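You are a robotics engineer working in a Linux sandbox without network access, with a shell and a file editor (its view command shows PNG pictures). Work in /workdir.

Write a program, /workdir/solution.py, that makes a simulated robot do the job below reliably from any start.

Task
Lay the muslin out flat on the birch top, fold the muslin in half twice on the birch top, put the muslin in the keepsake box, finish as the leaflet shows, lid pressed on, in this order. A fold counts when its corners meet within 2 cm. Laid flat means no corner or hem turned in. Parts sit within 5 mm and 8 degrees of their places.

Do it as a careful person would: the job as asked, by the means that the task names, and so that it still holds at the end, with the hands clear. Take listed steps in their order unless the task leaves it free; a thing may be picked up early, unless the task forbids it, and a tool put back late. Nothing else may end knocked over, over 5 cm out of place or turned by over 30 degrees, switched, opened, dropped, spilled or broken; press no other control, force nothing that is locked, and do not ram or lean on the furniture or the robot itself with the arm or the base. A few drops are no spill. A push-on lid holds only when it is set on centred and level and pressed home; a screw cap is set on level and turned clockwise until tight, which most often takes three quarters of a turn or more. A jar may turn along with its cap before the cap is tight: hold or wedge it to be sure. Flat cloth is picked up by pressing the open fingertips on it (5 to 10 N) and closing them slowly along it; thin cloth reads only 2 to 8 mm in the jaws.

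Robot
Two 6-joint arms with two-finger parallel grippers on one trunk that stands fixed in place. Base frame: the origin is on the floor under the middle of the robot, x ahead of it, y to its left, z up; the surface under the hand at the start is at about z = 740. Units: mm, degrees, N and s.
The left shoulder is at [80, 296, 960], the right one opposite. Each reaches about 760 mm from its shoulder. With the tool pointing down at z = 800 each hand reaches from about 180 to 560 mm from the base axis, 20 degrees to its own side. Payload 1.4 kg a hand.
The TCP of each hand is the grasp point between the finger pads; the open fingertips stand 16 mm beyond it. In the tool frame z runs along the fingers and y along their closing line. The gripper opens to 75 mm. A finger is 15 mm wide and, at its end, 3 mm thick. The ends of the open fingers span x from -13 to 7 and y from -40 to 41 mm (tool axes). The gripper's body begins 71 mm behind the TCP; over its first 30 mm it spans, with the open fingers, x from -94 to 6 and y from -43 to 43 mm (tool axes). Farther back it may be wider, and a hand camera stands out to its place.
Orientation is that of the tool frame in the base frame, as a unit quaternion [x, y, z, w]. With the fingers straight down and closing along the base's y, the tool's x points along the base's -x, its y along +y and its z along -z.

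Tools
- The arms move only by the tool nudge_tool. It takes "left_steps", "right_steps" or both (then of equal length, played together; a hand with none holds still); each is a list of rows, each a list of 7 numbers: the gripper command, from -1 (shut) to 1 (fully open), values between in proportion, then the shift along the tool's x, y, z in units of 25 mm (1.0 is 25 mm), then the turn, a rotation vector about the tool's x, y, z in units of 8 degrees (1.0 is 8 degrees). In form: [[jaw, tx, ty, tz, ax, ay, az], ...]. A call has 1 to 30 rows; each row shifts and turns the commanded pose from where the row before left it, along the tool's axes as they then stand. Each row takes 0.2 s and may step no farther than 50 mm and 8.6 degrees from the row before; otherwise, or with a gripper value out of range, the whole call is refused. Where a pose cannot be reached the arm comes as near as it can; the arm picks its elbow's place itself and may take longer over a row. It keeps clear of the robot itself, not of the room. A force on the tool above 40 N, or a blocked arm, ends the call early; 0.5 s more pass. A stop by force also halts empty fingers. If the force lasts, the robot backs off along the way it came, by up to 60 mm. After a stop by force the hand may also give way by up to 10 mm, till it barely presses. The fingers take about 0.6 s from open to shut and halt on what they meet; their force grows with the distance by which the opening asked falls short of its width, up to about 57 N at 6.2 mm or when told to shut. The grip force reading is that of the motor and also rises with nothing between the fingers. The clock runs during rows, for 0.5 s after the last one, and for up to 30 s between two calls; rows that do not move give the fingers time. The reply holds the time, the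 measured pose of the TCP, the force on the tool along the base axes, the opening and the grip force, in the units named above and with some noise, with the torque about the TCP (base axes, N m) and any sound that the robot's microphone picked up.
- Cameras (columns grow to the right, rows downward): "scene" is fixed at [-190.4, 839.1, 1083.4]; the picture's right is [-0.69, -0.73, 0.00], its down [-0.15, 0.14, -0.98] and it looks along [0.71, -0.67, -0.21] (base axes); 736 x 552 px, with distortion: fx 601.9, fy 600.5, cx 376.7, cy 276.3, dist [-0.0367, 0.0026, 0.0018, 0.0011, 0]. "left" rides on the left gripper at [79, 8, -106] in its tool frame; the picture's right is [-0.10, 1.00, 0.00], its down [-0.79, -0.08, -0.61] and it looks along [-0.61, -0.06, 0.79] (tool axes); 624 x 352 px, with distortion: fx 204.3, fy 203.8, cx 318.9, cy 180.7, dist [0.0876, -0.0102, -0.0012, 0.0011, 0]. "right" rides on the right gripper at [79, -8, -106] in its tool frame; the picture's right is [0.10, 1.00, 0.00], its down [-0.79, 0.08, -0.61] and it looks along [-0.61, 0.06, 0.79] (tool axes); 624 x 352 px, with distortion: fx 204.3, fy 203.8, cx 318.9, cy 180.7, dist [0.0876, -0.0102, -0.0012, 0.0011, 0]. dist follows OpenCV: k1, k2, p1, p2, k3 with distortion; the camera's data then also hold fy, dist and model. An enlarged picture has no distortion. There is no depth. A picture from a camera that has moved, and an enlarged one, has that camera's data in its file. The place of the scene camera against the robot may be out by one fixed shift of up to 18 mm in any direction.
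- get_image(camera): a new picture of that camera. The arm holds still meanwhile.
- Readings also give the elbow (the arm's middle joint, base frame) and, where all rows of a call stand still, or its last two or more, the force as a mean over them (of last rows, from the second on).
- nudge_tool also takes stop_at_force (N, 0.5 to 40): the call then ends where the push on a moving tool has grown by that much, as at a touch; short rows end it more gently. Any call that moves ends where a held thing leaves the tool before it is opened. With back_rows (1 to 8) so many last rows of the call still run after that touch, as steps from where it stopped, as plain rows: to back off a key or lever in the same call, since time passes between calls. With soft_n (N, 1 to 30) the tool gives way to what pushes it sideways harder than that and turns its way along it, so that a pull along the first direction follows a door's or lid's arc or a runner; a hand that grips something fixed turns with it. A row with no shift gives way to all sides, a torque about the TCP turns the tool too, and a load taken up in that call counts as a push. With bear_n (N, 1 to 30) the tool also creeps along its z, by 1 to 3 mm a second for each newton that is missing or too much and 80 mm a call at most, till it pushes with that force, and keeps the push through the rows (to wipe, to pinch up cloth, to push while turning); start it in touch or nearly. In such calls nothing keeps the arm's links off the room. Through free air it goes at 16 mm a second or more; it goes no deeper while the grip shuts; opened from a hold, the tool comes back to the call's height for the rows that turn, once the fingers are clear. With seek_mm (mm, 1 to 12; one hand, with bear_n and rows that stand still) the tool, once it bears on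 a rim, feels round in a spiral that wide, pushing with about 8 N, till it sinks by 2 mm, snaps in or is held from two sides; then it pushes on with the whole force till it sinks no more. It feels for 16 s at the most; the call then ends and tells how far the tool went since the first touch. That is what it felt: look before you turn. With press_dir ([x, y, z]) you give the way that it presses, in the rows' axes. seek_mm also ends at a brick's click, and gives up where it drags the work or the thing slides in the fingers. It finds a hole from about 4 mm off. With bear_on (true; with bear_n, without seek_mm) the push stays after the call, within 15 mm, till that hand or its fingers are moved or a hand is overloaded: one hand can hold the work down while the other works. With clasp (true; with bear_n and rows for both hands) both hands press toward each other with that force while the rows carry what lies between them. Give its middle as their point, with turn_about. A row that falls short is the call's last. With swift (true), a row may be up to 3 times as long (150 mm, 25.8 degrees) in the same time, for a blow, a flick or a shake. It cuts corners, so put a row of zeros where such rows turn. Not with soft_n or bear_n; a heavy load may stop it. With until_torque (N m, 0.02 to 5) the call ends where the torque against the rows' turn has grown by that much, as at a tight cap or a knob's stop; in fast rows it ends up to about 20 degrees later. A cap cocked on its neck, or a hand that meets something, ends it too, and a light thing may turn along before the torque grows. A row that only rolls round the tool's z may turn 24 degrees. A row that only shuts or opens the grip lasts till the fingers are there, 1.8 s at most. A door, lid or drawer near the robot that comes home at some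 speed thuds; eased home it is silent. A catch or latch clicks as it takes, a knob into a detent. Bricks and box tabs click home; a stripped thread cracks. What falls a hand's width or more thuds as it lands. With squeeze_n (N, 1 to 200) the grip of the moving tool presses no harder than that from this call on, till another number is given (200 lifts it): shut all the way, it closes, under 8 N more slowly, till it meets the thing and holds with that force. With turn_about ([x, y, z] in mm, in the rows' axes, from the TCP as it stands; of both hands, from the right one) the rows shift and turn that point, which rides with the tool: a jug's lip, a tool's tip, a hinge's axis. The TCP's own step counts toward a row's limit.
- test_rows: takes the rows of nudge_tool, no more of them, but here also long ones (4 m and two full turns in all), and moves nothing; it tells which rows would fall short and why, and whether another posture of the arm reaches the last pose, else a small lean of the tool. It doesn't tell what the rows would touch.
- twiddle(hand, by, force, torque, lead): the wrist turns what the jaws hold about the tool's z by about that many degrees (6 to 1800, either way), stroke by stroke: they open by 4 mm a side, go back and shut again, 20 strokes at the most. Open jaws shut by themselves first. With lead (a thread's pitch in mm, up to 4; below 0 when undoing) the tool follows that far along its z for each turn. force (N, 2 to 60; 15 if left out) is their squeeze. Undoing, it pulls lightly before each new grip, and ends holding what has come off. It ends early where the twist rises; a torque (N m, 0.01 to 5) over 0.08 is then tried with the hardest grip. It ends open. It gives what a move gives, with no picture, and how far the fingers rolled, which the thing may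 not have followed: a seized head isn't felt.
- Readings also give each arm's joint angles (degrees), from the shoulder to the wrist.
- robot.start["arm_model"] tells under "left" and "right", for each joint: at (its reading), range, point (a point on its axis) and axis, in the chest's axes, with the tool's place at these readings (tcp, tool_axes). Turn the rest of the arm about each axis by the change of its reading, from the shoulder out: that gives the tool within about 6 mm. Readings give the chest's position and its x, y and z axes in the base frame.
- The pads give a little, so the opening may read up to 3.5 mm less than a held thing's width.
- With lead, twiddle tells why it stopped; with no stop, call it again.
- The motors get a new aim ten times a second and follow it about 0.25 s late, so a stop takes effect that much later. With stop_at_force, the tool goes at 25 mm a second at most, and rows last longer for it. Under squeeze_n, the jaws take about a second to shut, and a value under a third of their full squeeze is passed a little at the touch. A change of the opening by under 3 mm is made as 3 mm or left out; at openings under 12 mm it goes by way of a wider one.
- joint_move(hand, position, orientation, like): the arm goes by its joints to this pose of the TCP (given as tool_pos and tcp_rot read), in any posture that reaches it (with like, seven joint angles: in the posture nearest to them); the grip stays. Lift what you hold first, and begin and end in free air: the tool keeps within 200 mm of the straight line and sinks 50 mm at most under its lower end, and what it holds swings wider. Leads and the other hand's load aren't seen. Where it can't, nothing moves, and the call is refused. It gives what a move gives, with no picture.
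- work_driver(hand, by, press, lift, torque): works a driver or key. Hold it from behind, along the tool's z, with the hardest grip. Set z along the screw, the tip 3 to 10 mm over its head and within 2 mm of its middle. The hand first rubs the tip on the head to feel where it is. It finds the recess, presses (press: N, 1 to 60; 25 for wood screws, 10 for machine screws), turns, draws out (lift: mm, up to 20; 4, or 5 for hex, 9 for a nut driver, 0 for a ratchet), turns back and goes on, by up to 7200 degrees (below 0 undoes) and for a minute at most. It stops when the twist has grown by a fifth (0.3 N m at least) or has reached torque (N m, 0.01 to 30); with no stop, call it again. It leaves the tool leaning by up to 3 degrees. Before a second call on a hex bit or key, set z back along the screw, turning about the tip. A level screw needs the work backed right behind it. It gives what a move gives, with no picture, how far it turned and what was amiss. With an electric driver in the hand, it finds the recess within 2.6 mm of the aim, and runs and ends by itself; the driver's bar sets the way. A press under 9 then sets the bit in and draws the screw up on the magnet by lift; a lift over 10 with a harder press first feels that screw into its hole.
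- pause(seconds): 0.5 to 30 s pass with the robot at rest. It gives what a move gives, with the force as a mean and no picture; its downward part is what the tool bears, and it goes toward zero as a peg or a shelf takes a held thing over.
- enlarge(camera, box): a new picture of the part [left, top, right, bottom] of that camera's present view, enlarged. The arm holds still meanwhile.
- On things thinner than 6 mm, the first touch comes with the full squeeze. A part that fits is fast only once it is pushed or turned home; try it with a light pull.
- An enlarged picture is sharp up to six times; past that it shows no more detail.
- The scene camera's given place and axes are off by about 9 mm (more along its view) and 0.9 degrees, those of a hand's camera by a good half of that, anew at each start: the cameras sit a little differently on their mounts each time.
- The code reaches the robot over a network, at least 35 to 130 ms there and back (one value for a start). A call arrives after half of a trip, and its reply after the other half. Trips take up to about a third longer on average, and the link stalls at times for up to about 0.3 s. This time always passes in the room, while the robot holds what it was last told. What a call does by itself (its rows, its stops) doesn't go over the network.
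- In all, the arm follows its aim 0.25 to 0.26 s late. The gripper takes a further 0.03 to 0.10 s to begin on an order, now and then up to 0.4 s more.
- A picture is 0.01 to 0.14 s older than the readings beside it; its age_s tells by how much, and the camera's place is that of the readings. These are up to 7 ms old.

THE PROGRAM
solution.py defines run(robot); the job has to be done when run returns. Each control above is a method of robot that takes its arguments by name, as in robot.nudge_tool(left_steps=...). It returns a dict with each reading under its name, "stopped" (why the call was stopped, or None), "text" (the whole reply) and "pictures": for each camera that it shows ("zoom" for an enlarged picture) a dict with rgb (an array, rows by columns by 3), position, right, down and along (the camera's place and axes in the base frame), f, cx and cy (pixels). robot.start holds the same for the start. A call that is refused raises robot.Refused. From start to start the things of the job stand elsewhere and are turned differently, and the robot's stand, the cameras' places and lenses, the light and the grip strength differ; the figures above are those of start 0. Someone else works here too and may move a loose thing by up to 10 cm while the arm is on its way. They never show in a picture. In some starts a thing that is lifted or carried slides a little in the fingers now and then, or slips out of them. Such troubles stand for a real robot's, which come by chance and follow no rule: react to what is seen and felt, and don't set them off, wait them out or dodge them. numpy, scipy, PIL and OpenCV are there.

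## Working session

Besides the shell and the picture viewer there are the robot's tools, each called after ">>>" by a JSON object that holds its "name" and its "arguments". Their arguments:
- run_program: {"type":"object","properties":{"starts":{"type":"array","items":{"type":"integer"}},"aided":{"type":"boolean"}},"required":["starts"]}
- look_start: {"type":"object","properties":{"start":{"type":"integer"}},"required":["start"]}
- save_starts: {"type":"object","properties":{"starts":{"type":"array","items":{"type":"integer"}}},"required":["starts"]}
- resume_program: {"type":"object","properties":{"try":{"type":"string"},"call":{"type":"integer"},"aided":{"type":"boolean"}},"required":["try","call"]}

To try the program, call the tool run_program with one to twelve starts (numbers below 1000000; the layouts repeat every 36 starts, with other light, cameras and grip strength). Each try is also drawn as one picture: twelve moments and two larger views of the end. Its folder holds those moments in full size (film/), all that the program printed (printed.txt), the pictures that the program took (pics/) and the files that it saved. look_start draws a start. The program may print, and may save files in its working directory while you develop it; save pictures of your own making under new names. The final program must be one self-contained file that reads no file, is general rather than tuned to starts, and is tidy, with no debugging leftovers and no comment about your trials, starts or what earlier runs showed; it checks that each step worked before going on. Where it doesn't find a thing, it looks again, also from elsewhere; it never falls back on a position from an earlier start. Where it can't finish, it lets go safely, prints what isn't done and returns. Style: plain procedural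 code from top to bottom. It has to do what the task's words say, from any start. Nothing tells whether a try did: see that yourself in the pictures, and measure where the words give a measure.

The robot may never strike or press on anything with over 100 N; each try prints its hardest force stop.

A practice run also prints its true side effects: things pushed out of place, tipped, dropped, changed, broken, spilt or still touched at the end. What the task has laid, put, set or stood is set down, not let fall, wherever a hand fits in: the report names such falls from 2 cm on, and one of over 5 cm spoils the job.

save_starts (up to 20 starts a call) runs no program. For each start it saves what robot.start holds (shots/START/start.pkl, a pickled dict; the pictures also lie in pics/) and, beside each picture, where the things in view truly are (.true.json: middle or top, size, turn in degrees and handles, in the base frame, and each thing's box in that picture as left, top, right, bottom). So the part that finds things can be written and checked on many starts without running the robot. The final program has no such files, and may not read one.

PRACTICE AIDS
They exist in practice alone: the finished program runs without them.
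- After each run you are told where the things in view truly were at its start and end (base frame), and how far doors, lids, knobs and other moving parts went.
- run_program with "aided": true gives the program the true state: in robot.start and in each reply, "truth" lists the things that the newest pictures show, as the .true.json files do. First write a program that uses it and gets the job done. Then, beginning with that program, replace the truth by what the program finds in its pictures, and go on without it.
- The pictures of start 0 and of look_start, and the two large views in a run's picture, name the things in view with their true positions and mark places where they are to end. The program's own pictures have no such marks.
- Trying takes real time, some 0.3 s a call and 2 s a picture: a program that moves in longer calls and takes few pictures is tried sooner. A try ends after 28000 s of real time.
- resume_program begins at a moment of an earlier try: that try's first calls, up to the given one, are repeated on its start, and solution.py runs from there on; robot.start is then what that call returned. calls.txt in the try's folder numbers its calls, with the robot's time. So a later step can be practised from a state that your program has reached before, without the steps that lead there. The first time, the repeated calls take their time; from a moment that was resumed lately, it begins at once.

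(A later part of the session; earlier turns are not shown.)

```bash
cd /workdir; cat src/p3_cloth.py
```

```text
# ---------------------------------------------------------------- room for the hands

MUSLIN = 271.
RING = np.array([[-44, 0, 0] + 50 * heading(a) for a in range(0, 360, 30)])
HAND_SHAPE = np.vstack([RING - z * Z for z in (71, 120, 166)]
                       + [[[x, y, z] for x in (55, 100) for y in (-28, 28) for z in (-95, -125)]]
                       + [[[x, y, z] for x, z in ((0, FINGERTIP), (0, -12), (0, -40), (-35, -25), (-65, -50)) for y in (-30, 30)]])
OBSTACLES = (('box', (104, 104, 70)), ('lid', (108, 108, 20)), ('lid', (20, 20, 48)), ('tray', (28, 100, 20)))


def clear(pose, margin=10):
    """Whether a hand in that pose stays off the box, the lid and the tray."""
    return not any(np.all(abs((placed(HAND_SHAPE, pose) - THINGS[name][0]) @ THINGS[name][1]) < np.add(size, margin), 1).any()
                   for name, size in OBSTACLES)


def apart(poses):
    left, right = (placed(HAND_SHAPE, poses[hand]) for hand in HANDS)
    return np.linalg.norm(left[:, None] - right, axis=-1).min() > 45


def lane(forward=0., left=0., z=TABLE):
    """A point of the free lane between box and lid, measured from the middle of its near end."""
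    return at_height(STATE['lane'] + [forward, left, 0], z)


# ---------------------------------------------------------------- seeing the muslin

def muslin_outline(views, middle):
    """Points 2 mm apart round the part of the table that some view shows green and none shows bare."""
    grid = ground(middle, (640, 840), TABLE + 2, 1.5)
    pixels = [project(view, grid) for view in views]
    green, wood = (np.any([sample(colour(view, name), at) > 0 for view, at in zip(views, pixels)], 0)
                   for name in ('green', 'wood'))
    mask = cv2.morphologyEx(np.uint8(green & ~wood), cv2.MORPH_OPEN, np.ones((3, 3), np.uint8))
    contours = cv2.findContours(mask, cv2.RETR_EXTERNAL, cv2.CHAIN_APPROX_NONE)[0]
    if not contours or max(map(cv2.contourArea, contours)) < 1500:
        return None
    cells = max(contours, key=cv2.contourArea)[:, 0]
    points = grid[cells[:, 1], cells[:, 0], :2]
    points = (points + np.roll(points, 1, 0) + np.roll(points, -1, 0)) / 3
    run = np.r_[0, np.cumsum(distance(points[1:], points[:-1]))]
    along = np.arange(0, run[-1], 2)
    return np.stack([np.interp(along, run, points[:, 0]), np.interp(along, run, points[:, 1]), 0 * along + TABLE], 1)


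def see_muslin():
    for height, aside in ((1020, 150), (1100, 260)):
        move_both({hand: leaning(hand, lane(120, aside * SIDE[hand], height), downward(-80 * SIDE[hand], 12))
                   for hand in HANDS}, jaw=75, rest=2)
        views = [picture(hand) for hand in HANDS]
        edge = muslin_outline(views, lane(120))
        if edge is not None:
            grid = ground(lane(300), (200, 500), TABLE + 5, 5.)
            pink = np.any([sample(colour(view, 'pink'), project(view, grid)) > 0 for view in views], 0)
            STATE['shirt'] = grid[cv2.erode(np.uint8(pink), np.ones((2, 2), np.uint8)) > 0]
            return views, edge
    raise RuntimeError('the muslin is not to be seen')


def spread(edge):
    """The share of the muslin's area that its outline covers."""
    return cv2.contourArea(np.float32(edge[:, :2])) / MUSLIN ** 2


def tips(views, edge):
    """The outline's tips: place, way inward, and doubt that it is a free corner, which is sharp and unshaded."""
    def angles(steps):
        a, b = ((np.roll(edge, s, 0) - edge)[:, :2] @ [1, 1j] for s in (steps, -steps))
        return np.degrees(np.angle(a / b)) % 360, np.angle(a / abs(a) + b / abs(b), deg=True)

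    (wide, inward), (fine, _) = angles(15), angles(5)
    if np.mean(wide) > 180:
        wide, fine = 360 - wide, 360 - fine
    sharpest = np.min([np.roll(wide + fine, s) for s in range(-12, 13)], 0)
    grid = ground(edge.mean(0), (460, 460), TABLE + 2, 2.)
    mask = cv2.fillPoly(np.zeros(grid.shape[:2], np.uint8), [np.int32((edge - grid[0, 0])[:, 1::-1] / 2 + .5)], 1)
    inside = grid[cv2.erode(mask, np.ones((5, 5), np.uint8)) > 0]
    levels = [sample(view['rgb'][..., 1], project(view, inside)) for view in views]
    light = np.min([level / (np.percentile(level, 70) + .01) for level in levels], 0)
    found = []
    for i in np.nonzero((wide + fine == sharpest) & (wide < 140))[0]:
        shade = 1 - np.percentile(np.r_[light[distance(inside, edge[i]) < 40], 1], 5)
        doubt = max(wide[i] - 95, 0) / 20 + max(fine[i] - 120, 0) / 30 + 3 * np.clip(shade - .1, 0, .5)
        found.append((edge[i], heading(inward[i]), doubt))
    return found


def rectangle(edge):
    """The pose, length and width of the rectangle that encloses the outline."""
    middle, size, yaw = cv2.minAreaRect(np.float32(edge[:, :2]))
    size = np.array(size if abs(wrap(yaw, 180)) < 45 else size[::-1])
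    return (at_height(middle, TABLE), turn(wrap(yaw, 90) * Z)), size


def corners(edge):
    """Where the outline's four sides would meet: place, way inward, and how far the outline falls short of it."""
    pose, size = rectangle(edge)
    local, sides, found = ((edge - pose[0]) @ pose[1])[:, :2], {}, {}
    for axis in (0, 1):
        for sign in (-1, 1):
            points = local[(sign * local[:, axis] > size[axis] / 4) & (abs(local[:, 1 - axis]) < size[1 - axis] * .4)]
            line = cv2.fitLine(np.float32(points), cv2.DIST_L1, 0, .01, .01).ravel()
            sides[axis, sign] = np.cross([*line[2:], 1], [*(line[2:] + line[:2]), 1])
    for end in (-1, 1):
        for hand in HANDS:
            meeting = np.cross(sides[0, end], sides[1, SIDE[hand]])
            point, inward = placed([*meeting[:2] / meeting[2], 0], pose), -unit(pose[1] @ [end, SIDE[hand], 0])
            found[end, hand] = point, inward, np.min((edge - point) @ inward)
    return found


def is_square(edge):
    size = rectangle(edge)[1]
    return spread(edge) > .85 and size.min() > MUSLIN - 20 and size.max() < MUSLIN + 25


# ---------------------------------------------------------------- handling the muslin

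LAY = [(70, 296), (45, 294), (22, 290), (8, 284), (0, 278), (0, 274), (0, 272), (0, 272), (0, 272), (25, 265),
       (50, 258), (78, 249), (106, 236), (135, 217), (163, 192), (191, 162), (219, 131), (247, 99), (275, 68)]
LEAN = 30.
FIRST_FOLD = [(0, 165), (0, 165), (0, 151), (12, 143), (30, 137), (50, 131), (70, 124), (90, 115), (110, 103),
              (130, 88), (150, 69), (170, 47), (186, 27)]
FOLD_UP = [(.02, 25, -5), (.06, 42, -3), (.12, 60, 0), (.2, 76, 0), (.3, 90, 3), (.4, 98, 9), (.5, 100, 17)]
FOLD_DOWN = [(.58, 96, 26), (.66, 89, 34), (.74, 80, 43), (.82, 69, 51), (.89, 57, 57), (.95, 44, 57), (1, 24, 57)]


def pinch_pose(hand, spot, yaw, pitch, roll=0):
    rotation = downward(yaw, pitch, roll)
    pose = spot - rotation @ [np.clip(pitch, -5, 5), 0, FINGERTIP], rotation
    fits = reachable(hand, pose, 5) and reachable(hand, (pose[0] + 25 * Z, rotation), 2) and clear(pose)
    return pose if fits and np.all(distance(STATE['shirt'], spot) > 45) else None


def corner_pinch(hand, tip, yaw, pitch, depth):
    """The pose in which one finger lands inside that tip and the other at its edge, so that the edge rides up."""
    point, inward = tip[:2]
    closing = heading(yaw + 90) * np.sign(heading(yaw + 90) @ inward)
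    return pinch_pose(hand, point + 20 * inward + (depth - 14) * closing, yaw, pitch)


def facing_poses(pose_for, axis=90.):
    """Of the poses that pose_for(hand, yaw, pitch) offers, those in which the hands best face each other."""
    options = {}
    for hand in HANDS:
        tries = [(2 * splay ** 2 + pitch ** 2, pose_for(hand, axis - 90 - 88 * SIDE[hand] + splay, pitch))
                 for splay in (-45, -30, -15, 0, 15, 30, 45) for pitch in range(8, 45, 6)]
        options[hand] = [option for option in tries if option[1]]
    pairs = [(a + b, {'left': left, 'right': right}) for a, left in options['left'] for b, right in options['right']]
    return next((poses for _, poses in sorted(pairs, key=lambda pair: pair[0]) if apart(poses)), None)


def pair_poses(ends, depth):
    return facing_poses(lambda hand, yaw, pitch: corner_pinch(hand, ends[hand], yaw, pitch, depth),
                        bearing(ends['left'][0] - ends['right'][0]))


def single_pose(hand, spot, inward, scoop=0):
    """The most upright pose with the fingers' ends at that spot, closing about along inward; scoop dips the outer one."""
    tries = [(splay, pitch, flip) for splay in (0, -15, 15, -30, 30) for pitch in range(-16, 41, 8) for flip in (-90, 90)]
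    for splay, pitch, flip in sorted(tries, key=lambda option: 9 * option[0] ** 2 + option[1] ** 2):
        yaw = bearing(inward) + flip + splay
        pose = abs(wrap(yaw - azimuth(hand, spot))) < 100 and pinch_pose(hand, spot, yaw, pitch, -scoop * flip / 90)
        if pose:
            return pose
    return None


def holding(hand):
    return JAW[hand] == 0 and opening(hand) > .5


def lift(hands, height, **options):
    return move_both({hand: raised(hand, aimed(hand), height) for hand in hands}, **options)


def press_down(hands):
    """Lowers the hands from just above the table until they have stopped on it and press."""
    lift(hands, -22, step=6)
    for _ in range(3):
        heights = {hand: where(hand)[0][2] for hand in hands}
        lift(hands, -7, step=6)
        hands = [hand for hand in hands if where(hand)[0][2] < heights[hand] - 2.5]
        if not hands:
            return


def pinch(poses, width=38., middle=None):
    """Presses the open fingertips on the cloth and closes them along it. True if every hand holds some.

    A hand that comes up empty tries once more, nearer to middle if that is given.
    """
    move_both({hand: raised(hand, pose, 100) for hand, pose in poses.items()}, jaw=width)
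    for again in (0, 1):
        near = {}
        for hand, (position, rotation) in poses.items():
            inward = 0 if middle is None else rotation[:, 1] * np.sign((middle - position) @ rotation[:, 1])
            if not holding(hand):
                near[hand] = position + 9 * again * inward + 14 * Z, rotation
        if again:
            grip(near, width)
        if not move_both(near, step=25):
            break
        home_in(near, 2, 3)
        aims = {hand: aimed(hand) for hand in near}
        press_down(near)
        grip(near, 0)
        move_both(aims, step=12)
        if all(map(holding, poses)):
            return True
    grip(poses, 60)
    lift(poses, 110, step=30)
    return False


def let_go(hands, away):
    """Opens the fingers a little and draws them off the cloth that way and up."""
    grip(hands, 30)
    paths = {}
    for hand in hands:
        position, rotation = aimed(hand)
        paths[hand] = [leaning(hand, position + run * away + rise * Z, rotation)
                       for run, rise in ((8, 6), (16, 14), (22, 26), (25, 45), (25, 75), (25, 110))]
    play(paths)


def abreast(middle, half, lean=0., axis=90.):
    """Poses of the hands facing each other across middle, with the fingers leant forward as far as they can be."""
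    poses, least = {}, int(np.clip((120 - half) * .55, 8, 42))
    for hand in HANDS:
        point, yaw = middle + SIDE[hand] * half * heading(axis), axis - 90 - 85 * SIDE[hand]
        tries = ((point, turn(-angle * heading(axis)) @ downward(yaw, pitch)) for angle in np.arange(lean, -1, -3)
                 for pitch in range(least, least + (23 if point[2] < 800 and not lean else 1), 2))
        poses[hand] = (next((pose for pose in tries if reachable(hand, pose, 5)), None)
                       or leaning(hand, point, downward(yaw, least)))
    return poses


def glide(poses, **options):
    return play({hand: [pair[hand] for pair in poses] for hand in HANDS}, **options)


def span():
    return distance(where('left')[0], where('right')[0])


def hang(tension):
    """Lifts the muslin and draws the hands apart until it is taut between them. Gives half of their distance."""
    lift(HANDS, 45)
    first = {hand: aimed(hand) for hand in HANDS}
    start, axis = (first['left'][0] + first['right'][0]) / 2, bearing(first['left'][0] - first['right'][0])
    half, end, poses = min(span() / 2, 120), lane(215, 0, TABLE + 292), []
    last = abreast(end, half)
    for part in np.linspace(0, 1, 11)[1:]:
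        middle = at_height(start + part * (end - start), start[2] + part ** .6 * (end[2] - start[2]))
        poses.append({hand: leaning(hand, middle + SIDE[hand] * half * heading(axis + part * (90 - axis)),
                                    between(first[hand], last[hand], part)[1]) for hand in HANDS})
    glide(poses, rest=1)
    lag = min(2 * half - span(), 0)
    while half < 136 and 2 * half - span() < tension + lag and all(map(holding, HANDS)):
        half += 5
        move_both(abreast(end, half))
    return span() / 2


def lay(half):
    """Lets the hanging muslin down while the hands draw it toward the robot, so that its lower hem trails."""
    glide([abreast(lane(335 - run, 0, TABLE + z), half, LEAN * np.clip((run - 100) / 120, 0, 1)) for run, z in LAY])
    poses = abreast(lane(39, 0, TABLE + 44), half - 4, LEAN)
    move_both(poses, step=15)
    home_in(poses, 4, 1)
    let_go(HANDS, -X)


def best_pair(views, edge, dice, avoid, depth):
    """Pinch poses on the two tips that most likely are neighbouring corners, and the side where the cloth lies."""
    found, options = tips(views, edge), []
    for left in found:
        for right in found:
            gap = left[0] - right[0]
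            length = np.linalg.norm(gap)
            if not 70 < length < 300 or abs(bearing(gap) - 90) > 85:
                continue
            across = np.cross(edge - left[0], gap)[:, 2] / length
            trail = np.sign(across.mean())
            cost = (left[2] + right[2] + min(across.max(), -across.min()) / 30 + abs(bearing(gap) - 90) / 90
                    + min(abs(length - 262) / 35, 2.5) + dice() + avoid.get(trail, 0))
            options.append((cost, {'left': left, 'right': right}, trail))
    for _, ends, trail in sorted(options, key=lambda option: option[0]):
        poses = pair_poses(ends, depth)
        if poses:
            return poses, trail
    return None, 0


def drop_in_lane(hand):
    """Carries what one hand holds of the muslin over the lane and lets it down there."""
    rotation = downward(-40 * SIDE[hand])
    lift([hand], 150)
    move(hand, *(leaning(hand, lane(x, y * SIDE[hand], z), rotation)
                 for x, y, z in ((200, 0, 1080), (220, -30, 1020), (160, 20, 900), (60, 70, 790))), step=30)
    let_go([hand], 0 * X)


def nearer_hand(point):
    """The hand on that point's side of the lane; the other one is moved out of its way."""
    hand = HANDS[int(point[1] < lane()[1])]
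    park(HANDS[hand == 'left'])
    return hand


def fetch_muslin(views, edge, dice, depth):
    """Takes the muslin by one tip and brings it into the lane."""
    for point, inward, _ in sorted(tips(views, edge), key=lambda tip: tip[2] + distance(tip[0], lane(130)) / 100 + dice()):
        hand = nearer_hand(point)
        pose = single_pose(hand, point + (12 + depth) * inward, inward)
        if pose:
            return pinch({hand: pose}, middle=edge.mean(0)) and drop_in_lane(hand)
    raise RuntimeError('the muslin lies out of reach')


def shake_out(edge, poses):
    """Hangs the muslin between the hands and lays it down again. True if both hands kept their hold."""
    if not pinch(poses, middle=edge.mean(0)):
        return False
    half = hang(8 if is_square(edge) else 12)
    held = [hand for hand in HANDS if holding(hand)]
    if len(held) == 2:
        lay(half)
    elif held:
        park(HANDS[held[0] == 'left'], jaw=75)
        drop_in_lane(held[0])
    return len(held) == 2


def smooth_corner(edge, key):
    """Pins the muslin with one hand and strokes a corner outward with the other, which opens a flap on top."""
    point, inward, gap = corners(edge)[key]
    hand, pin = key[1], HANDS[key[1] == 'left']
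    spots, stroke = {hand: point + (2 * gap + 25) * inward, pin: point + 260 * inward}, -(2 * gap + 33) * inward

    def pose_for(which, yaw, pitch):
        free = which == pin or pinch_pose(hand, spots[hand] + stroke, yaw, pitch)
        return free and pinch_pose(which, spots[which], yaw, pitch)

    poses = facing_poses(pose_for)
    if not poses:
        return
    move_both({which: raised(which, pose, 100) for which, pose in poses.items()}, jaw=0)
    near = {which: (pose[0] + 14 * Z, pose[1]) for which, pose in poses.items()}
    if move_both(near, step=25):
        home_in(near, 3, 2)
        press_down(HANDS)
        heights = {hand: where(hand)[0][2] - STATE['stroke'], pin: aimed(pin)[0][2] - 8}
        move_both({which: (at_height(aimed(which)[0], z), aimed(which)[1]) for which, z in heights.items()}, step=6)
        shift(hand, stroke, step=7)
    lift(HANDS, 100, step=25)


def in_lane(edge):
    middle, rotation = rectangle(edge)[0]
    return np.all(abs(middle - lane(160)) < [45, 35, 1]) and abs(bearing(rotation[:, 0])) < 16


def flatten(stuck=0):
    """Works on the muslin until it lies flat in the lane, and gives its outline then."""
    dice, before, smoothed, near_cost = np.random.default_rng(stuck), 0, False, 1.5
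    for attempt in range(STATE.get("tries", 30)):
        views, edge = see_muslin()
        stuck, before = stuck + 1 if spread(edge) < before + .04 else stuck * (attempt == 0), spread(edge)
        poses = None
        if is_square(edge):
            found = corners(edge)
            turned = [key for key in found if found[key][2] > 8 + attempt * .3]
            if not turned and spread(edge) > .97 - attempt * .0015 and in_lane(edge):
                return edge
            if turned and not smoothed and spread(edge) > .91:
                for key in turned:
                    smooth_corner(edge, key)
                smoothed = True
                continue
            poses = pair_poses({hand: (point + max(gap - 6, 0) * inward, inward)
                                for hand in HANDS for point, inward, gap in [found[1, hand]]}, 4)
        depth = 4 + 22 * (stuck > 1 and stuck % 2 == 0 and spread(edge) < .7)
        poses = poses or best_pair(views, edge, lambda: dice.random() * min(stuck, 3), {1: near_cost}, depth)[0]
        if not poses or stuck % 5 == 4 and spread(edge) < .7:
            fetch_muslin(views, edge, dice.random, depth)
        elif shake_out(edge, poses):
            near_cost, smoothed = 2.5, False
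    raise RuntimeError('the muslin does not lie flat')


def fold_once(edge):
    """Lifts the muslin by its middle line, so that it hangs double, and lays it down. True if the hands kept hold."""
    found = corners(edge)
    spots = {hand: (found[-1, hand][0] + found[1, hand][0]) / 2 for hand in HANDS}
    across = unit(spots['left'] - spots['right'])
    poses = facing_poses(lambda hand, yaw, pitch: pinch_pose(hand, spots[hand] - 14 * SIDE[hand] * across, yaw, pitch),
                         bearing(across))
    if not poses or not pinch(poses):
        return False
    half, middle = span() / 2 + 3, (spots['left'] + spots['right']) / 2
    move_both(abreast(middle + 60 * Z, half, 0, bearing(across)), step=25)
    glide([abreast(middle + part * (lane(230) - middle) + z * Z, half, 0, 90 + (1 - part) * (bearing(across) - 90))
           for part, z in ((0, 100), (.1, 135), (.4, 160), (.7, 165))]
          + [abreast(lane(230 - run, 0, TABLE + z), half) for run, z in FIRST_FOLD])
    held = all(map(holding, HANDS))
    let_go(HANDS, -X)
    return held


def finger_ends_at(hand, ends, rotation):
    return leaning(hand, ends - rotation @ [0, 0, FINGERTIP], rotation)


def far_left_corner(edge, axes):
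    """Where the outline's left end and the far side next to it lie, along those axes."""
    local = edge @ axes
    end = local[local[:, 1] > local[:, 1].max() - 50]
    far = np.percentile(end[:, 0], 90)
    return np.array([far, np.percentile(end[abs(end[:, 0] - far + 60) < 35, 1], 50), 0])


def fold_again(edge):
    """Scoops up the strip's right end, draws it clear of the box, and turns it over onto the left end."""
    found = corners(edge)
    right, left = (found[-1, hand][0] * (1 - STATE['part']) + found[1, hand][0] * STATE['part'] for hand in HANDS[::-1])
    along = unit(left - right)
    yaw = bearing(along) - 90
    park('right')
    grasp = single_pose('left', right + 18 * along, along, STATE['scoop'])
    if not grasp or not pinch({'left': grasp}, 46):
        return False
    pull = max(left[1] - THINGS['box'][0][1] + 245, 10)
    move('left', finger_ends_at('left', right + (18 - pull) * along + 12 * Z, downward(yaw, 0, 5)), step=15, rest=1)
    start = at_height(placed([0, 0, FINGERTIP], where('left')), TABLE)

    def arc(goal, way):
        return [finger_ends_at('left', start + part * (goal - start) + z * Z, downward(yaw, 0, -lean)) for part, z, lean in way]

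    play({'left': arc(start + 245 * along, FOLD_UP)}, rest=2)
    seen = muslin_outline([picture('left')], left)
    axes = turn(yaw * Z)
    end = left + axes @ (far_left_corner(seen, axes) - far_left_corner(edge, axes))
    lip = np.linalg.norm(left - right) - (end - start) @ along
    goal = end - (lip - STATE['extra']) * along + axes @ [6, 0, 0]
    say('   end', end, 'lip', round(lip), 'pull', round(pull), 'start', start); muslin('mid')
    poses = arc(goal, FOLD_DOWN)
    play({'left': poses})
    home_in({'left': poses[-1]})
    held = holding('left')
    let_go(['left'], along)
    return held


def stow_muslin(edge):
    """Scoops up the folded muslin by its open end, draws it over the rim and lays it in the front of the box."""
    found = corners(edge)
    near, far = found[-1, 'left'][0], found[1, 'left'][0]
    inward = np.cross(unit(far - near), Z)
    park('right')
    width, depth, scoop, part = STATE['stow']
    grasp = single_pose('left', near + part * (far - near) + depth * inward, inward, scoop)
    if not grasp or not pinch({'left': grasp}, width):
        return False
    box = THINGS['box']
    way = [(grasp[0] + [0, y, z], turn(-lean * X) @ grasp[1]) for y, z, lean in ((5, 40, 5), (10, 90, 5), (25, 140, 0))]
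    way += [(placed([-25 + 135 * (part - .5), y, z], box), box[1] @ downward(0, 0, -lean))
            for y, z, lean in ((-130, 195, 0), (-70, 180, 5), (-10, 140, 15), (28, 90, 25), (48, 42, 25))]
    move('left', *(leaning('left', *pose) for pose in way[:3]), step=22); picture('left'); muslin('up')
    move('left', *(leaning('left', *pose) for pose in way[3:]), step=22); picture('left'); muslin('in')
    held = holding('left')
    grip(['left'], 30)
    lift(['left'], 110, step=30)
    return held
```

```bash
cd /workdir; for f in dev/mk.sh dev/dbg.py dev/x0.py dev/x1.py dev/c4.py dev/x2.py dev/x3.py dev/e26.py dev/e33.py dev/off.py dev/res.py dev/st3.py dev/vl2.py dev/vl3.py dev/vm.py; do echo "#### $f"; cat $f; done
```

```text
#### dev/mk.sh
cd /workdir; cat src/p[1-8]*.py > dev/sol.py; F=""; for n in "$@"; do F="$F dev/$n.py"; done; cat dev/sol.py dev/dbg.py dev/x0.py $F > solution.py; python3 -m py_compile solution.py; date
#### dev/dbg.py


# ================= development layer
import pickle, time, traceback
np.set_printoptions(precision=1, suppress=True, linewidth=220)
DBG = {'views': [], 'calls': 0, 'truth': {}, 'marks': {}}
def say(*a):
    if 'out' not in DBG: DBG['out'] = open('out.txt', 'w')
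    print(f"[{DBG['calls']} t{STATE['reply']['time_s']:.0f}]", *a, file=DBG['out'], flush=True)
def callers(): return [f.name for f in traceback.extract_stack() if f.name not in ('<module>', 'run', 'main', 'call', 'callers', 'as_view', 'picture', '<listcomp>', 'play')][-5:]
class Proxy:
    def __init__(self, robot): self.robot = robot; self.start = robot.start; self.Refused = robot.Refused; self.note(robot.start)
    def note(self, r):
        if 'truth' in r: DBG['truth'].update({t['name']: t for t in r['truth']})
    def __getattr__(self, name):
        def call(**k):
            try: r = getattr(self.robot, name)(**k)
            except self.Refused as e: say('  REFUSED', name, str(e)[:200], callers()); raise
            DBG['calls'] += 1; self.note(r)
            if name in ('nudge_tool', 'joint_move', 'pause'):
                odd = [l[:230] for l in r['text'].split('\n') if not l.startswith(('left_', 'right_', 'chest', 'time_s', 'truth', 'head', 'stops so far')) and 'joints allow' not in l]
                if odd: say('  !!', name, odd, callers(), *[(h, joints(h, AIM[h]), np.array(r[h + '_joint angles'])) for h in HANDS if h + '_steps' in k])
            return r
        return call
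_as_view = as_view
def as_view(hand, shot):
    v = _as_view(hand, shot)
    DBG['views'].append(dict({k: w for k, w in v.items() if k != 'rgb'}, png=cv2.imencode('.png', shot['rgb'])[1], gain=BALANCE[hand], call=DBG['calls'],
        tag=callers(), truth=dict(DBG['truth']), things=dict(THINGS), jaw=JAW.get(hand), t=STATE['reply']['time_s']))
    return v
def muslin(tag=''):
    m = DBG['truth'].get('muslin', {})
    say(tag, 'muslin', ' '.join(f'({c[0]:.0f},{c[1]:.0f},{c[2] - 740:.0f})' for c in m.get('own_corners', [])), m.get('lies_open'), m.get('top_z'), {k: v for k, v in m.items() if 'fold' in k})
    return np.array(m.get('own_corners'))
def state(hand, tag=''):
    r = STATE['reply']; say(' ', tag, hand, where(hand)[0], 'aim', aimed(hand)[0], 'F', r.get(hand + '_mean force', r[hand + '_wrist_force']), 'w', opening(hand), r[hand + '_grip_force'])
def mark(name):
    DBG['marks'][name] = pickle.dumps(dict(call=DBG['calls'], AIM=AIM, JAW=JAW, ERROR=ERROR, THINGS=THINGS, BALANCE=BALANCE, MOUNT=MOUNT, STATE={k: v for k, v in STATE.items() if k not in ('robot', 'reply')})); say('MARK', name)
def restore(robot, blob):
    d = pickle.loads(blob); STATE.update(robot=robot, reply=robot.start)
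    for k in ('AIM', 'JAW', 'ERROR', 'THINGS', 'BALANCE', 'MOUNT', 'STATE'): globals()[k].update(d[k])
def run(robot):
    t = time.time()
    try: main(Proxy(robot))
    except Exception: say(traceback.format_exc()); print('EXC', traceback.format_exc().split('\n')[-2])
    finally:
        say('end; real', round(time.time() - t))
        pickle.dump(dict(views=DBG['views'], error=ERROR, things=THINGS, mount=MOUNT, marks=DBG['marks'], state={k: v for k, v in STATE.items() if k not in ('robot', 'reply')}, extra=DBG.get('extra')), open('log.pkl', 'wb'))
#### dev/x0.py
STARTS = {-190.4: 0, -1076.1: 1, -183.2: 2, -150.0: 3, 141.5: 4, 91.3: 5, 145.1: 6, -69.2: 7, 124.0: 8, -431.3: 9, -166.3: 10, 167.9: 11, -263.1: 12, -59.2: 13, -333.3: 14, -29.3: 15, -257.6: 16, 33.6: 17, -447.9: 18, 11.2: 19, -254.6: 20, -1.5: 21, -322.0: 22, 37.2: 23, -107.8: 24, -93.2: 25, -201.4: 26, -19.9: 27, -260.4: 28, 120.2: 29, 113.9: 30, 21.8: 31, 89.6: 32, -731.4: 33, 38.0: 34, -196.0: 35}
#### dev/x1.py
def start_no(robot):
    return STARTS[round(float(robot.start['pictures']['scene']['position'][0]), 1)]
def T(name): return np.array(DBG['truth'][name]['centre'])
def slide_box(to):
    pos, rot = THINGS['box']; yaw = wrap(bearing(rot[:, 0]), 90)
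    pose = pitched('left', placed([-10, -102, 52], THINGS['box']), yaw)
    move('left', raised('left', pose, 45), jaw=30); home_in({'left': raised('left', pose, 45)}, 4)
    move('left', pose, step=20); grip(['left'], 0); state('left', 'box held')
    goal = (pose[0] + at_height(to - pos, 0), pose[1]); move('left', corrected('left', goal, 1), step=15); home_in({'left': goal})
    THINGS['box'] = pos + at_height(where('left')[0] - pose[0], 0), rot
    grip(['left'], 30); shift('left', 50 * Z); say('box', THINGS['box'][0], T('keepsake box'))
def lid_aside():
    box = THINGS['box'][0]; pos, rot = THINGS['lid']; yaw = wrap(bearing(rot[:, 0]), 90)
    x = max(box[0] - 65, 235); y = box[1] - 560
    for n in ('toy brick', 'tooth tin'):
        if T(n)[0] < x + 108 + 38: y = max(y, T(n)[1] + 108 + 40)
    pose = pitched('right', placed([0, 0, 25], THINGS['lid']), 10 + yaw / 2)
    move('right', raised('right', pose, 45), jaw=55); home_in({'right': raised('right', pose, 45)}, 3)
    move('right', pose, step=20); home_in({'right': pose}); grip(['right'], 0); state('right', 'lid held')
    goal = np.array([x, y, pose[0][2]]), turn(-yaw * Z) @ pose[1]
    move('right', raised('right', pose, 40), raised('right', goal, 40), step=25); home_in({'right': raised('right', goal, 40)}, 4)
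    shift('right', -48 * Z, step=15); state('right', 'lid down'); grip(['right'], 55); shift('right', 60 * Z); say('lid', goal[0], T('keepsake lid'), DBG['truth']['keepsake lid']['yaw'])
def prepare(robot):
    begin(robot); calibrate(); STATE['home'] = THINGS['box']; b = THINGS['box'][0]
    STATE['mid'] = b[1] - 228; STATE['near'] = max(b[0] - 90, 245)
    lid_aside(); park('right'); slide_box(b + 55 * Y); park('left')
#### dev/c4.py
def lid_aside():
    box = THINGS['box'][0]; picture('right'); pos = at_height(T('keepsake lid'), THINGS['lid'][0][2]); rot = THINGS['lid'][1]; yaw = wrap(bearing(rot[:, 0]), 90)
    x = max(box[0] - 65, 265); y = box[1] - 560
    for n in ('toy brick', 'tooth tin'):
        if T(n)[0] < x + 108 + 38: y = max(y, T(n)[1] + 108 + 40)
    for _ in range(2):
        pose = pitched('right', pos + 25 * Z, (10 + yaw / 2) if x > 290 else 82 + yaw)
        move('right', raised('right', pose, 45), jaw=55); picture('right'); pos = at_height(T('keepsake lid'), pos[2])
    home_in({'right': raised('right', pose, 45)}, 3)
    move('right', pose, step=20); home_in({'right': pose}); grip(['right'], 0)
    goal = np.array([x, y, pose[0][2]]), turn(-yaw * Z) @ pose[1]
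    move('right', raised('right', pose, 40), raised('right', goal, 40), step=25); home_in({'right': raised('right', goal, 40)}, 4)
    shift('right', -48 * Z, step=15); grip(['right'], 55); shift('right', 60 * Z); say('lid', goal[0], T('keepsake lid'), DBG['truth']['keepsake lid']['yaw'])
    THINGS['lid'] = at_height(goal[0], 746), np.eye(3)
def prepare(robot):
    begin(robot); calibrate(); STATE['home'] = THINGS['box']; b = THINGS['box'][0]; STATE['misses'] = 0
    THINGS['tray'] = at_height(T('little tray'), 746), turn(wrap(DBG['truth']['little tray']['yaw'] + 90, 180) * Z)
    y = max(b[1] - 225, placed([[-28, 100, 0], [28, 100, 0]], THINGS['tray'])[:, 1].max() + 170)
    STATE['lane'] = np.array([max(b[0] - 105, 255), y, TABLE])
    for _ in range(3):
        lid_aside(); park('right'); picture('right')
        if distance(T('keepsake lid'), THINGS['lid'][0]) < 15: break
        THINGS['lid'] = THINGS['lid'][0], turn(DBG['truth']['keepsake lid']['yaw'] * Z)
    pass; slide_box(np.array([b[0], y + 288, TABLE])); park('left')
def grips(): return [(opening(h), STATE['reply'][h + '_grip_force']) for h in HANDS]
def logged(name, after=None):
    f = globals()[name]
    def g(*a, **k):
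        r = f(*a, **k); (after or (lambda r, *a, **k: say(' ', name, '->', r, [x for x in a if isinstance(x, (tuple, bool, int, float, np.floating))])))(r, *a, **k); return r
    globals()[name] = g
def _seen(r):
    views, edge = r; STATE['n'] = STATE.get('n', -1) + 1; muslin('look %d' % STATE['n']); mark('look%d' % STATE['n'])
    say('   area %.2f' % spread(edge), 'size', rectangle(edge)[1], *(('gaps', np.array([c[2] for c in corners(edge).values()]).round(), 'off', off_square(edge)) if is_square(edge) or STATE.get('folding') else ('tips', [(t[0][:2].round().astype(int).tolist(), round(float(t[2]), 1)) for t in tips(views, edge)])))
logged('see_muslin', _seen)
logged('pinch', lambda r, p, *a, **k: say('  pinch', r, grips(), *[(q[0].round(), round(bearing(-q[1][:, 0])), round(np.degrees(np.arccos(-q[1][2, 2])))) for q in p.values()]))
logged('hang', lambda r, *a: (say('  span %.0f' % span(), grips()), muslin('hang')))
logged('best_pair', lambda r, *a: say('  side', r[1]))
for n in ('shake_out', 'pull_corner', 'fetch_muslin', 'fold_once', 'fold_again', 'smooth_corner', 'stow_muslin'):
    if n in globals(): logged(n)
_grip = grip
def grip(hands, *w, **k):
    _grip(hands, *w, **k)
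    if w[-1] == 0: say('   shut', [opening(h) for h in hands])
def meet(tag):
    C = np.array(DBG['truth']['muslin']['own_corners']); D = np.linalg.norm(C[:, None] - C, axis=-1); muslin(tag); say('MEET', tag, D[np.triu_indices(4, 1)].round())
def off_square(edge):
    C = np.array(DBG['truth']['muslin']['own_corners']); return np.array([np.linalg.norm(C - c[0] - Z, axis=1).min() for c in corners(edge).values()]).round()
logged('press_down', lambda r, hands: say('   pressed', [(round(where(h)[0][2] - 756), round(aimed(h)[0][2] - where(h)[0][2])) for h in hands]))
#### dev/x2.py
def zoom_at(hand, p, half=40):
    v = picture(hand); u = project(v, np.array(p, float)); b = np.clip([u[0] - half, u[1] - half * .56, u[0] + half, u[1] + half * .56], 0, [623, 351, 623, 351])
    as_view(hand, STATE['robot'].enlarge(camera=hand, box=[int(x) for x in b])['pictures']['zoom'])
def tip_pose(h, p, z, yaw): return next(filter(None, (pinch_pose(h, at_height(p, TABLE + z), yaw, k) for k in (0, 8, 16, 24, 32, 40))))
def gaze(h, p, yaw, pitch=20, back=60, half=70):
    R = downward(yaw, pitch); move(h, leaning(h, p + R @ [-25, 0, -back], R), jaw=75, rest=2); zoom_at(h, p, half)
def shake(hands, v, n):
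    rows = {}
    for h in hands:
        d = AIM[h][1].T @ np.array(v, float) / 25; rows[h + '_steps'] = [[-1, *(s * d).tolist(), 0, 0, 0] for s in [1, -1] * n] + [[-1, 0, 0, 0, 0, 0, 0]] * 4
    STATE['reply'] = STATE['robot'].nudge_tool(swift=True, **rows)
def down_at(h, p, z, yaw, jaw=0):
    move(h, tip_pose(h, p, 60, yaw), jaw=jaw); move(h, tip_pose(h, p, 10, yaw), step=20); home_in({h: tip_pose(h, p, 10, yaw)}, 1.5)
    shift(h, (z - 10) * Z, step=5); state(h, 'down')
def inspect(tag, k):
    picture('right'); c = muslin(tag)[k]; h = 'left' if c[1] > lane()[1] else 'right'
    move(h, leaning(h, c + [0, -25 * SIDE[h], 75], downward(-80 * SIDE[h], 5)), jaw=75, rest=2); zoom_at(h, c, 90); muslin('   seen'); shift(h, 80 * Z)
#### dev/x3.py
def slope(h): return round(float(np.degrees(np.arcsin(where(h)[1][2, 1]))), 2)
def variant(options):
    import os
    for i in range(len(options)):
        try: os.mkdir(f'/workdir/dev/q/{i}'); return options[i]
        except FileExistsError: pass
        except Exception as e: say('no queue', e); return options[0]
def pinch2(poses, width=38., press=12.):
    move_both({hand: raised(hand, pose, 100) for hand, pose in poses.items()}, jaw=width)
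    near = {hand: (pose[0] + 14 * Z, pose[1]) for hand, pose in poses.items()}
    log = lambda t: say('  ', t, [(slope(h), where(h)[0] - poses[h][0]) for h in poses], grips())
    move_both(near, step=25); home_in(near, 1.5, 3); log('near')
    lift(poses, -14 - press, step=6); log('pressed')
    grip(poses, 0); log('shut')
    lift(poses, 14 + press, step=12); log('up')
    return all(map(holding, poses))
#### dev/e26.py
def main(robot):
    s = start_no(robot); prepare(robot); i = [0, 8, 22, 26, 31, 29, 14, 5, 15, 33].index(s)
    STATE.update(stroke=(4, 0)[i // 2 % 2], tries=16, trail=(1, -1)[i % 2], inset=(46, 54, 62)[i % 3]); say('variant', STATE['stroke'], STATE['trail'], STATE['inset'])
    edge = flatten(); say('FLAT'); mark('flat'); STATE['folding'] = 1
    for name, f in (('once', fold_once), ('twice', fold_again)):
        for _ in range(3):
            before = spread(edge); ok = f(edge); views, edge = see_muslin()
            if ok or spread(edge) < before * .9: break
        meet(name); mark(name)
    for _ in range(3):
        if stow_muslin(edge): break
        views, edge = see_muslin()
    move('left', leaning('left', placed([-20, 0, 200], THINGS['box']), downward(0, 10)), jaw=75, rest=2); picture('left'); meet('stowed'); mark('stowed')
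#### dev/e33.py
def main(robot):
    restore(robot, BLOB); v = variant([(8, .44, (46, 18, 9, .5)), (8, .4, (46, 18, 12, .62)), (8, .44, (54, 22, 9, .62)), (8, .4, (46, 18, 7, .5))]); say('variant', v); STATE.update(folding=1, scoop=v[0], extra=3, part=v[1], stow=v[2])
    picture('left'); park('right'); slide_box(THINGS['box'][0] + 50 * Y); views, edge = see_muslin(); meet('start')
    fold_again(edge); views, edge = see_muslin(); meet('twice'); mark('twice')
    stow_muslin(edge)
    move('left', leaning('left', placed([0, 0, 200], THINGS['box']), downward(0, 15)), jaw=75, rest=2); zoom_at('left', placed([-20, 0, 10], THINGS['box']), 130); meet('stowed'); mark('stowed'); say(T('keepsake box'))
#### dev/off.py
import sys,pickle,json,glob; sys.path.insert(0,'/workdir/dev')
import sol
from sol import *
from mont import mont
np.set_printoptions(precision=1,suppress=True,linewidth=220)
def truth(s):
    T={}
    for c in ['scene','left','right']:
        for t in json.load(open(f'/workdir/shots/{s%36}/pics/000_{c}.true.json'))['things']: T.setdefault(t['name'],t)
    return T
def load(run):
    L=pickle.load(open(run+'/log.pkl','rb')); ERROR.update({h:np.r_[e,0,0,0][:15] for h,e in L['error'].items()}); THINGS.update(L['things']); MOUNT.update(L['mount'])
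    for v in L['views']: v['rgb']=cv2.imdecode(v['png'],1)*v['gain']
    return L['views']
def bgr(v): return np.clip(v['rgb'][:,:,::-1]*135,0,255).astype(np.uint8).copy()
def top(v,mid=(440,50),size=(400,400),z=743,step=1):
    u=project(v,ground(mid,size,z,step)).astype(np.float32); return cv2.remap(bgr(v),u[...,0],u[...,1],cv2.INTER_LINEAR)[::-1,::-1].copy()
def label(im,t): cv2.putText(im,str(t),(4,16),0,.55,(0,255,255),2); return im
def runs(n): return sorted(glob.glob(f'/workdir/runs/{int(n):03d}_start*'),key=lambda r:int(r.split('start')[-1]))
def sno(r): return int(r.split('start')[-1])
def load10(r):
    V=load(r); e,t=pickle.load(open(r+'/cal.pkl','rb')); ERROR.update(e); THINGS.update(t); return V
#### dev/res.py
import pickle,sys,re
# res.py RUN_startN [MARK] | res.py RUN_startN:MARK RUN_startN:MARK ...
M=lambda r:pickle.load(open(f'/workdir/runs/{r}/log.pkl','rb'))['marks']
A=sys.argv[1:]
if len(A)==2 and ':' not in A[0]: A=[':'.join(A)]
if ':' not in A[0]: print({k:pickle.loads(v)['call'] for k,v in M(A[0]).items()}); sys.exit()
out={}
for a in A:
    r,m=a.split(':'); b=M(r)[m]; t=int(re.findall(r' t(\d+)\] MARK '+m+r'\n',open(f'/workdir/runs/{r}/out.txt').read())[-1])
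    assert all(abs(t-u)>0 for u in out),'same time'; out[t]=b; print(a,'call',pickle.loads(b)['call'],'t',t)
open('/workdir/dev/x9.py','w').write(f'BLOB = {out!r}\n_restore = restore\ndef restore(robot, blobs):\n    b = blobs[min(blobs, key=lambda t: abs(t - robot.start["time_s"]))]; DBG["calls"] = pickle.loads(b)["call"]; _restore(robot, b)\n')
#### dev/st3.py
import re,sys,glob
for f in sorted([f for r in sys.argv[1].split(',') for f in glob.glob(f'/workdir/runs/{int(r):03d}_start*/out.txt')],key=lambda f:int(f.split('start')[-1].split('/')[0])):
    s=f.split('start')[-1].split('/')[0]; o=[]
    for l in open(f):
        if '!!' in l: o.append('!'+('S' if 'left the' in l else 'F' if 'force' in l else 'R' if 'as far' in l or 'short' in l else '?'))
        elif ' look ' in l and 'muslin' in l: o.append(l.split('look ')[1].split()[0]+':'+l.split(') ')[-1].split()[0][1:])
        elif ' gaps ' in l: o.append('g'+l.split('gaps')[1].split('off')[0].replace('.','').replace('[ ','[').replace('  ',' ').strip().replace(' ',','))
        elif 'take_end' in l: o.append(('T' if 'True' in l else 't')+('n' if ' -1 ' in l else 'f')+''.join(c for c,w in (('<','left'),('>','right')) if w in l))
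        elif 'smooth_corner' in l: o.append('S'+('n' if '(-1' in l else 'f')+('<' if 'left' in l else '>'))
        elif 'fold_' in l or 'stow_' in l: o.append('F' if 'True' in l else 'f')
        elif 'variant' in l: o.append('('+l.split('variant ')[1].strip()+')')
        elif '  pinch False' in l: o.append('x')
        elif '  side' in l: o.append('s'+l.split()[-1][:-2])
        elif 'shake_out ->' in l: o.append(('L' if 'True' in l else 'l')+('-' if '[-1' in l else ''))
        elif 'pull_corner ->' in l: o.append(('C' if '-> True' in l else 'c')+('h' if 'True]' in l else ''))
        elif 'MEET' in l: o.append(l.split('MEET')[1].strip().replace('. ',' '))
        elif 'fetch' in l or 'FLAT' in l or 'Error' in l or 'fold_' in l: o.append(' '.join(l.split()[2:5]))
    print(s,' '.join(o))
#### dev/vl2.py
from off import *
# vl2.py RUN s:k,s:k,... N [size]   enlarged top views of single looks, both cameras
ims=[]; N=int(sys.argv[3]); S=int(sys.argv[4]) if len(sys.argv)>4 else 340
for sk in sys.argv[2].split(','):
    s,k=map(int,sk.split(':')); r=f'../runs/{int(sys.argv[1]):03d}_start{s}'; V=load(r); O=[v for v in V if 'see_muslin' in v['tag']]
    m=O[2*k+1]['truth']['muslin']; mid=np.array(m['centre']); st=S/680
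    a,b=(top(v,mid,(S,S),745,st) for v in O[2*k:2*k+2]); ya=camera(O[2*k])[0][1]; 
    im=np.where(((a.max(2)>70)&((np.arange(681)[None]<340)|(b.max(2)<70)))[...,None],a,b).copy()
    im=np.clip((im.astype(float)-60)*1.5,0,255).astype(np.uint8)
    px=lambda p:(int(340-(p[1]-mid[1])/st),int(340-(p[0]-mid[0])/st))
    for j,c in enumerate(m['own_corners']): cv2.circle(im,px(c),3,(0,0,255),-1); cv2.putText(im,f'{j}/{c[2]-740:.0f}',px(c),0,.7,(0,0,255),2)
    cv2.putText(im,f"{s}.{k} {m.get('lies_open')}",(4,32),0,1.2,(0,255,255),3); ims.append(im)
cv2.imwrite('a.png',mont(ims,N,1380//N))
#### dev/vl3.py
from off import *
# vl3.py RUN s:a:b,s:a:b N   sequence of looks, with the pinch places
import re
ims=[]; N=int(sys.argv[3])
for sk in sys.argv[2].split(','):
    s,A,B=map(int,sk.split(':')); r=f'../runs/{int(sys.argv[1]):03d}_start{s}'; V=load(r); O=[v for v in V if 'see_muslin' in v['tag']]
    STATE.update(pickle.load(open(r+'/log.pkl','rb'))['state']); mid=lane(170); P={}; n=-1
    for l in open(r+'/out.txt'):
        if ' look ' in l and 'muslin' in l: n=int(l.split('look ')[1].split()[0])
        if '  pinch ' in l: P[n]=('True' in l,[[float(x) for x in m] for m in re.findall(r'array\(\[ *(-?[\d.]+), *(-?[\d.]+), *[\d.]+\]\), (-?\d+)',l)])
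    for k in range(A,min(B,len(O)//2)):
        m=O[2*k+1]['truth']['muslin']; a,b=(top(v,mid,(480,480),743) for v in O[2*k:2*k+2])
        im=np.where(((a.max(2)>70)&((np.arange(481)[None]<240)|(b.max(2)<70)))[...,None],a,b).copy(); im=np.clip((im.astype(float)-40)*1.3,0,255).astype(np.uint8)
        px=lambda p:(int(240-(p[1]-mid[1])),int(240-(p[0]-mid[0])))
        for j,c in enumerate(m['own_corners']): cv2.circle(im,px(c),4,(0,0,255),-1); cv2.putText(im,f'{j}',px(c),0,1,(0,0,255),2)
        ok,ps=P.get(k,(0,[]))
        for x,y,w in ps: cv2.line(im,px(np.array([x,y,0])+19*heading(w+90)),px(np.array([x,y,0])-19*heading(w+90)),(255,0,0) if ok else (255,0,255),4)
        cv2.putText(im,f"{s}.{k} {m.get('lies_open')}",(4,470),0,1.2,(0,255,255),3); ims.append(im)
cv2.imwrite("a.png",mont(ims,N,1380//N))
#### dev/vm.py
from off import *
# vm.py run,run N   zooms of these runs, and the last look
ims=[]
for r in sys.argv[1].split(','):
    V=load(glob.glob(f'../runs/{int(r):03d}_start*')[0]) if '_' not in r else load('../runs/'+r)
    ims+=[label(bgr(v)[:350],f"{r} {v['call']} {v['hand']}") for v in V if len(v['rgb'])==350 or not v['dist'].any()]
    O=[v for v in V if 'see_muslin' in v['tag']]
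    if len(O)>2:
        m=O[-1]['truth']['muslin']; mid=np.array(m['centre']); im=np.clip((top(O[-2],mid,(349*.7,623*.7),746,.7).astype(float)-50)*1.4,0,255).astype(np.uint8)[:350,:624].copy()
        for j,c in enumerate(m['own_corners']): p=(int(312-(c[1]-mid[1])/.7),int(175-(c[0]-mid[0])/.7)); cv2.circle(im,p,3,(0,0,255),-1); cv2.putText(im,f'{j}/{c[2]-740:.0f}',p,0,.6,(0,0,255),2)
        ims.append(label(im,r))
N=int(sys.argv[2]); cv2.imwrite('a.png',mont([cv2.resize(i,(624,350)) for i in ims],N,1380//N))
```

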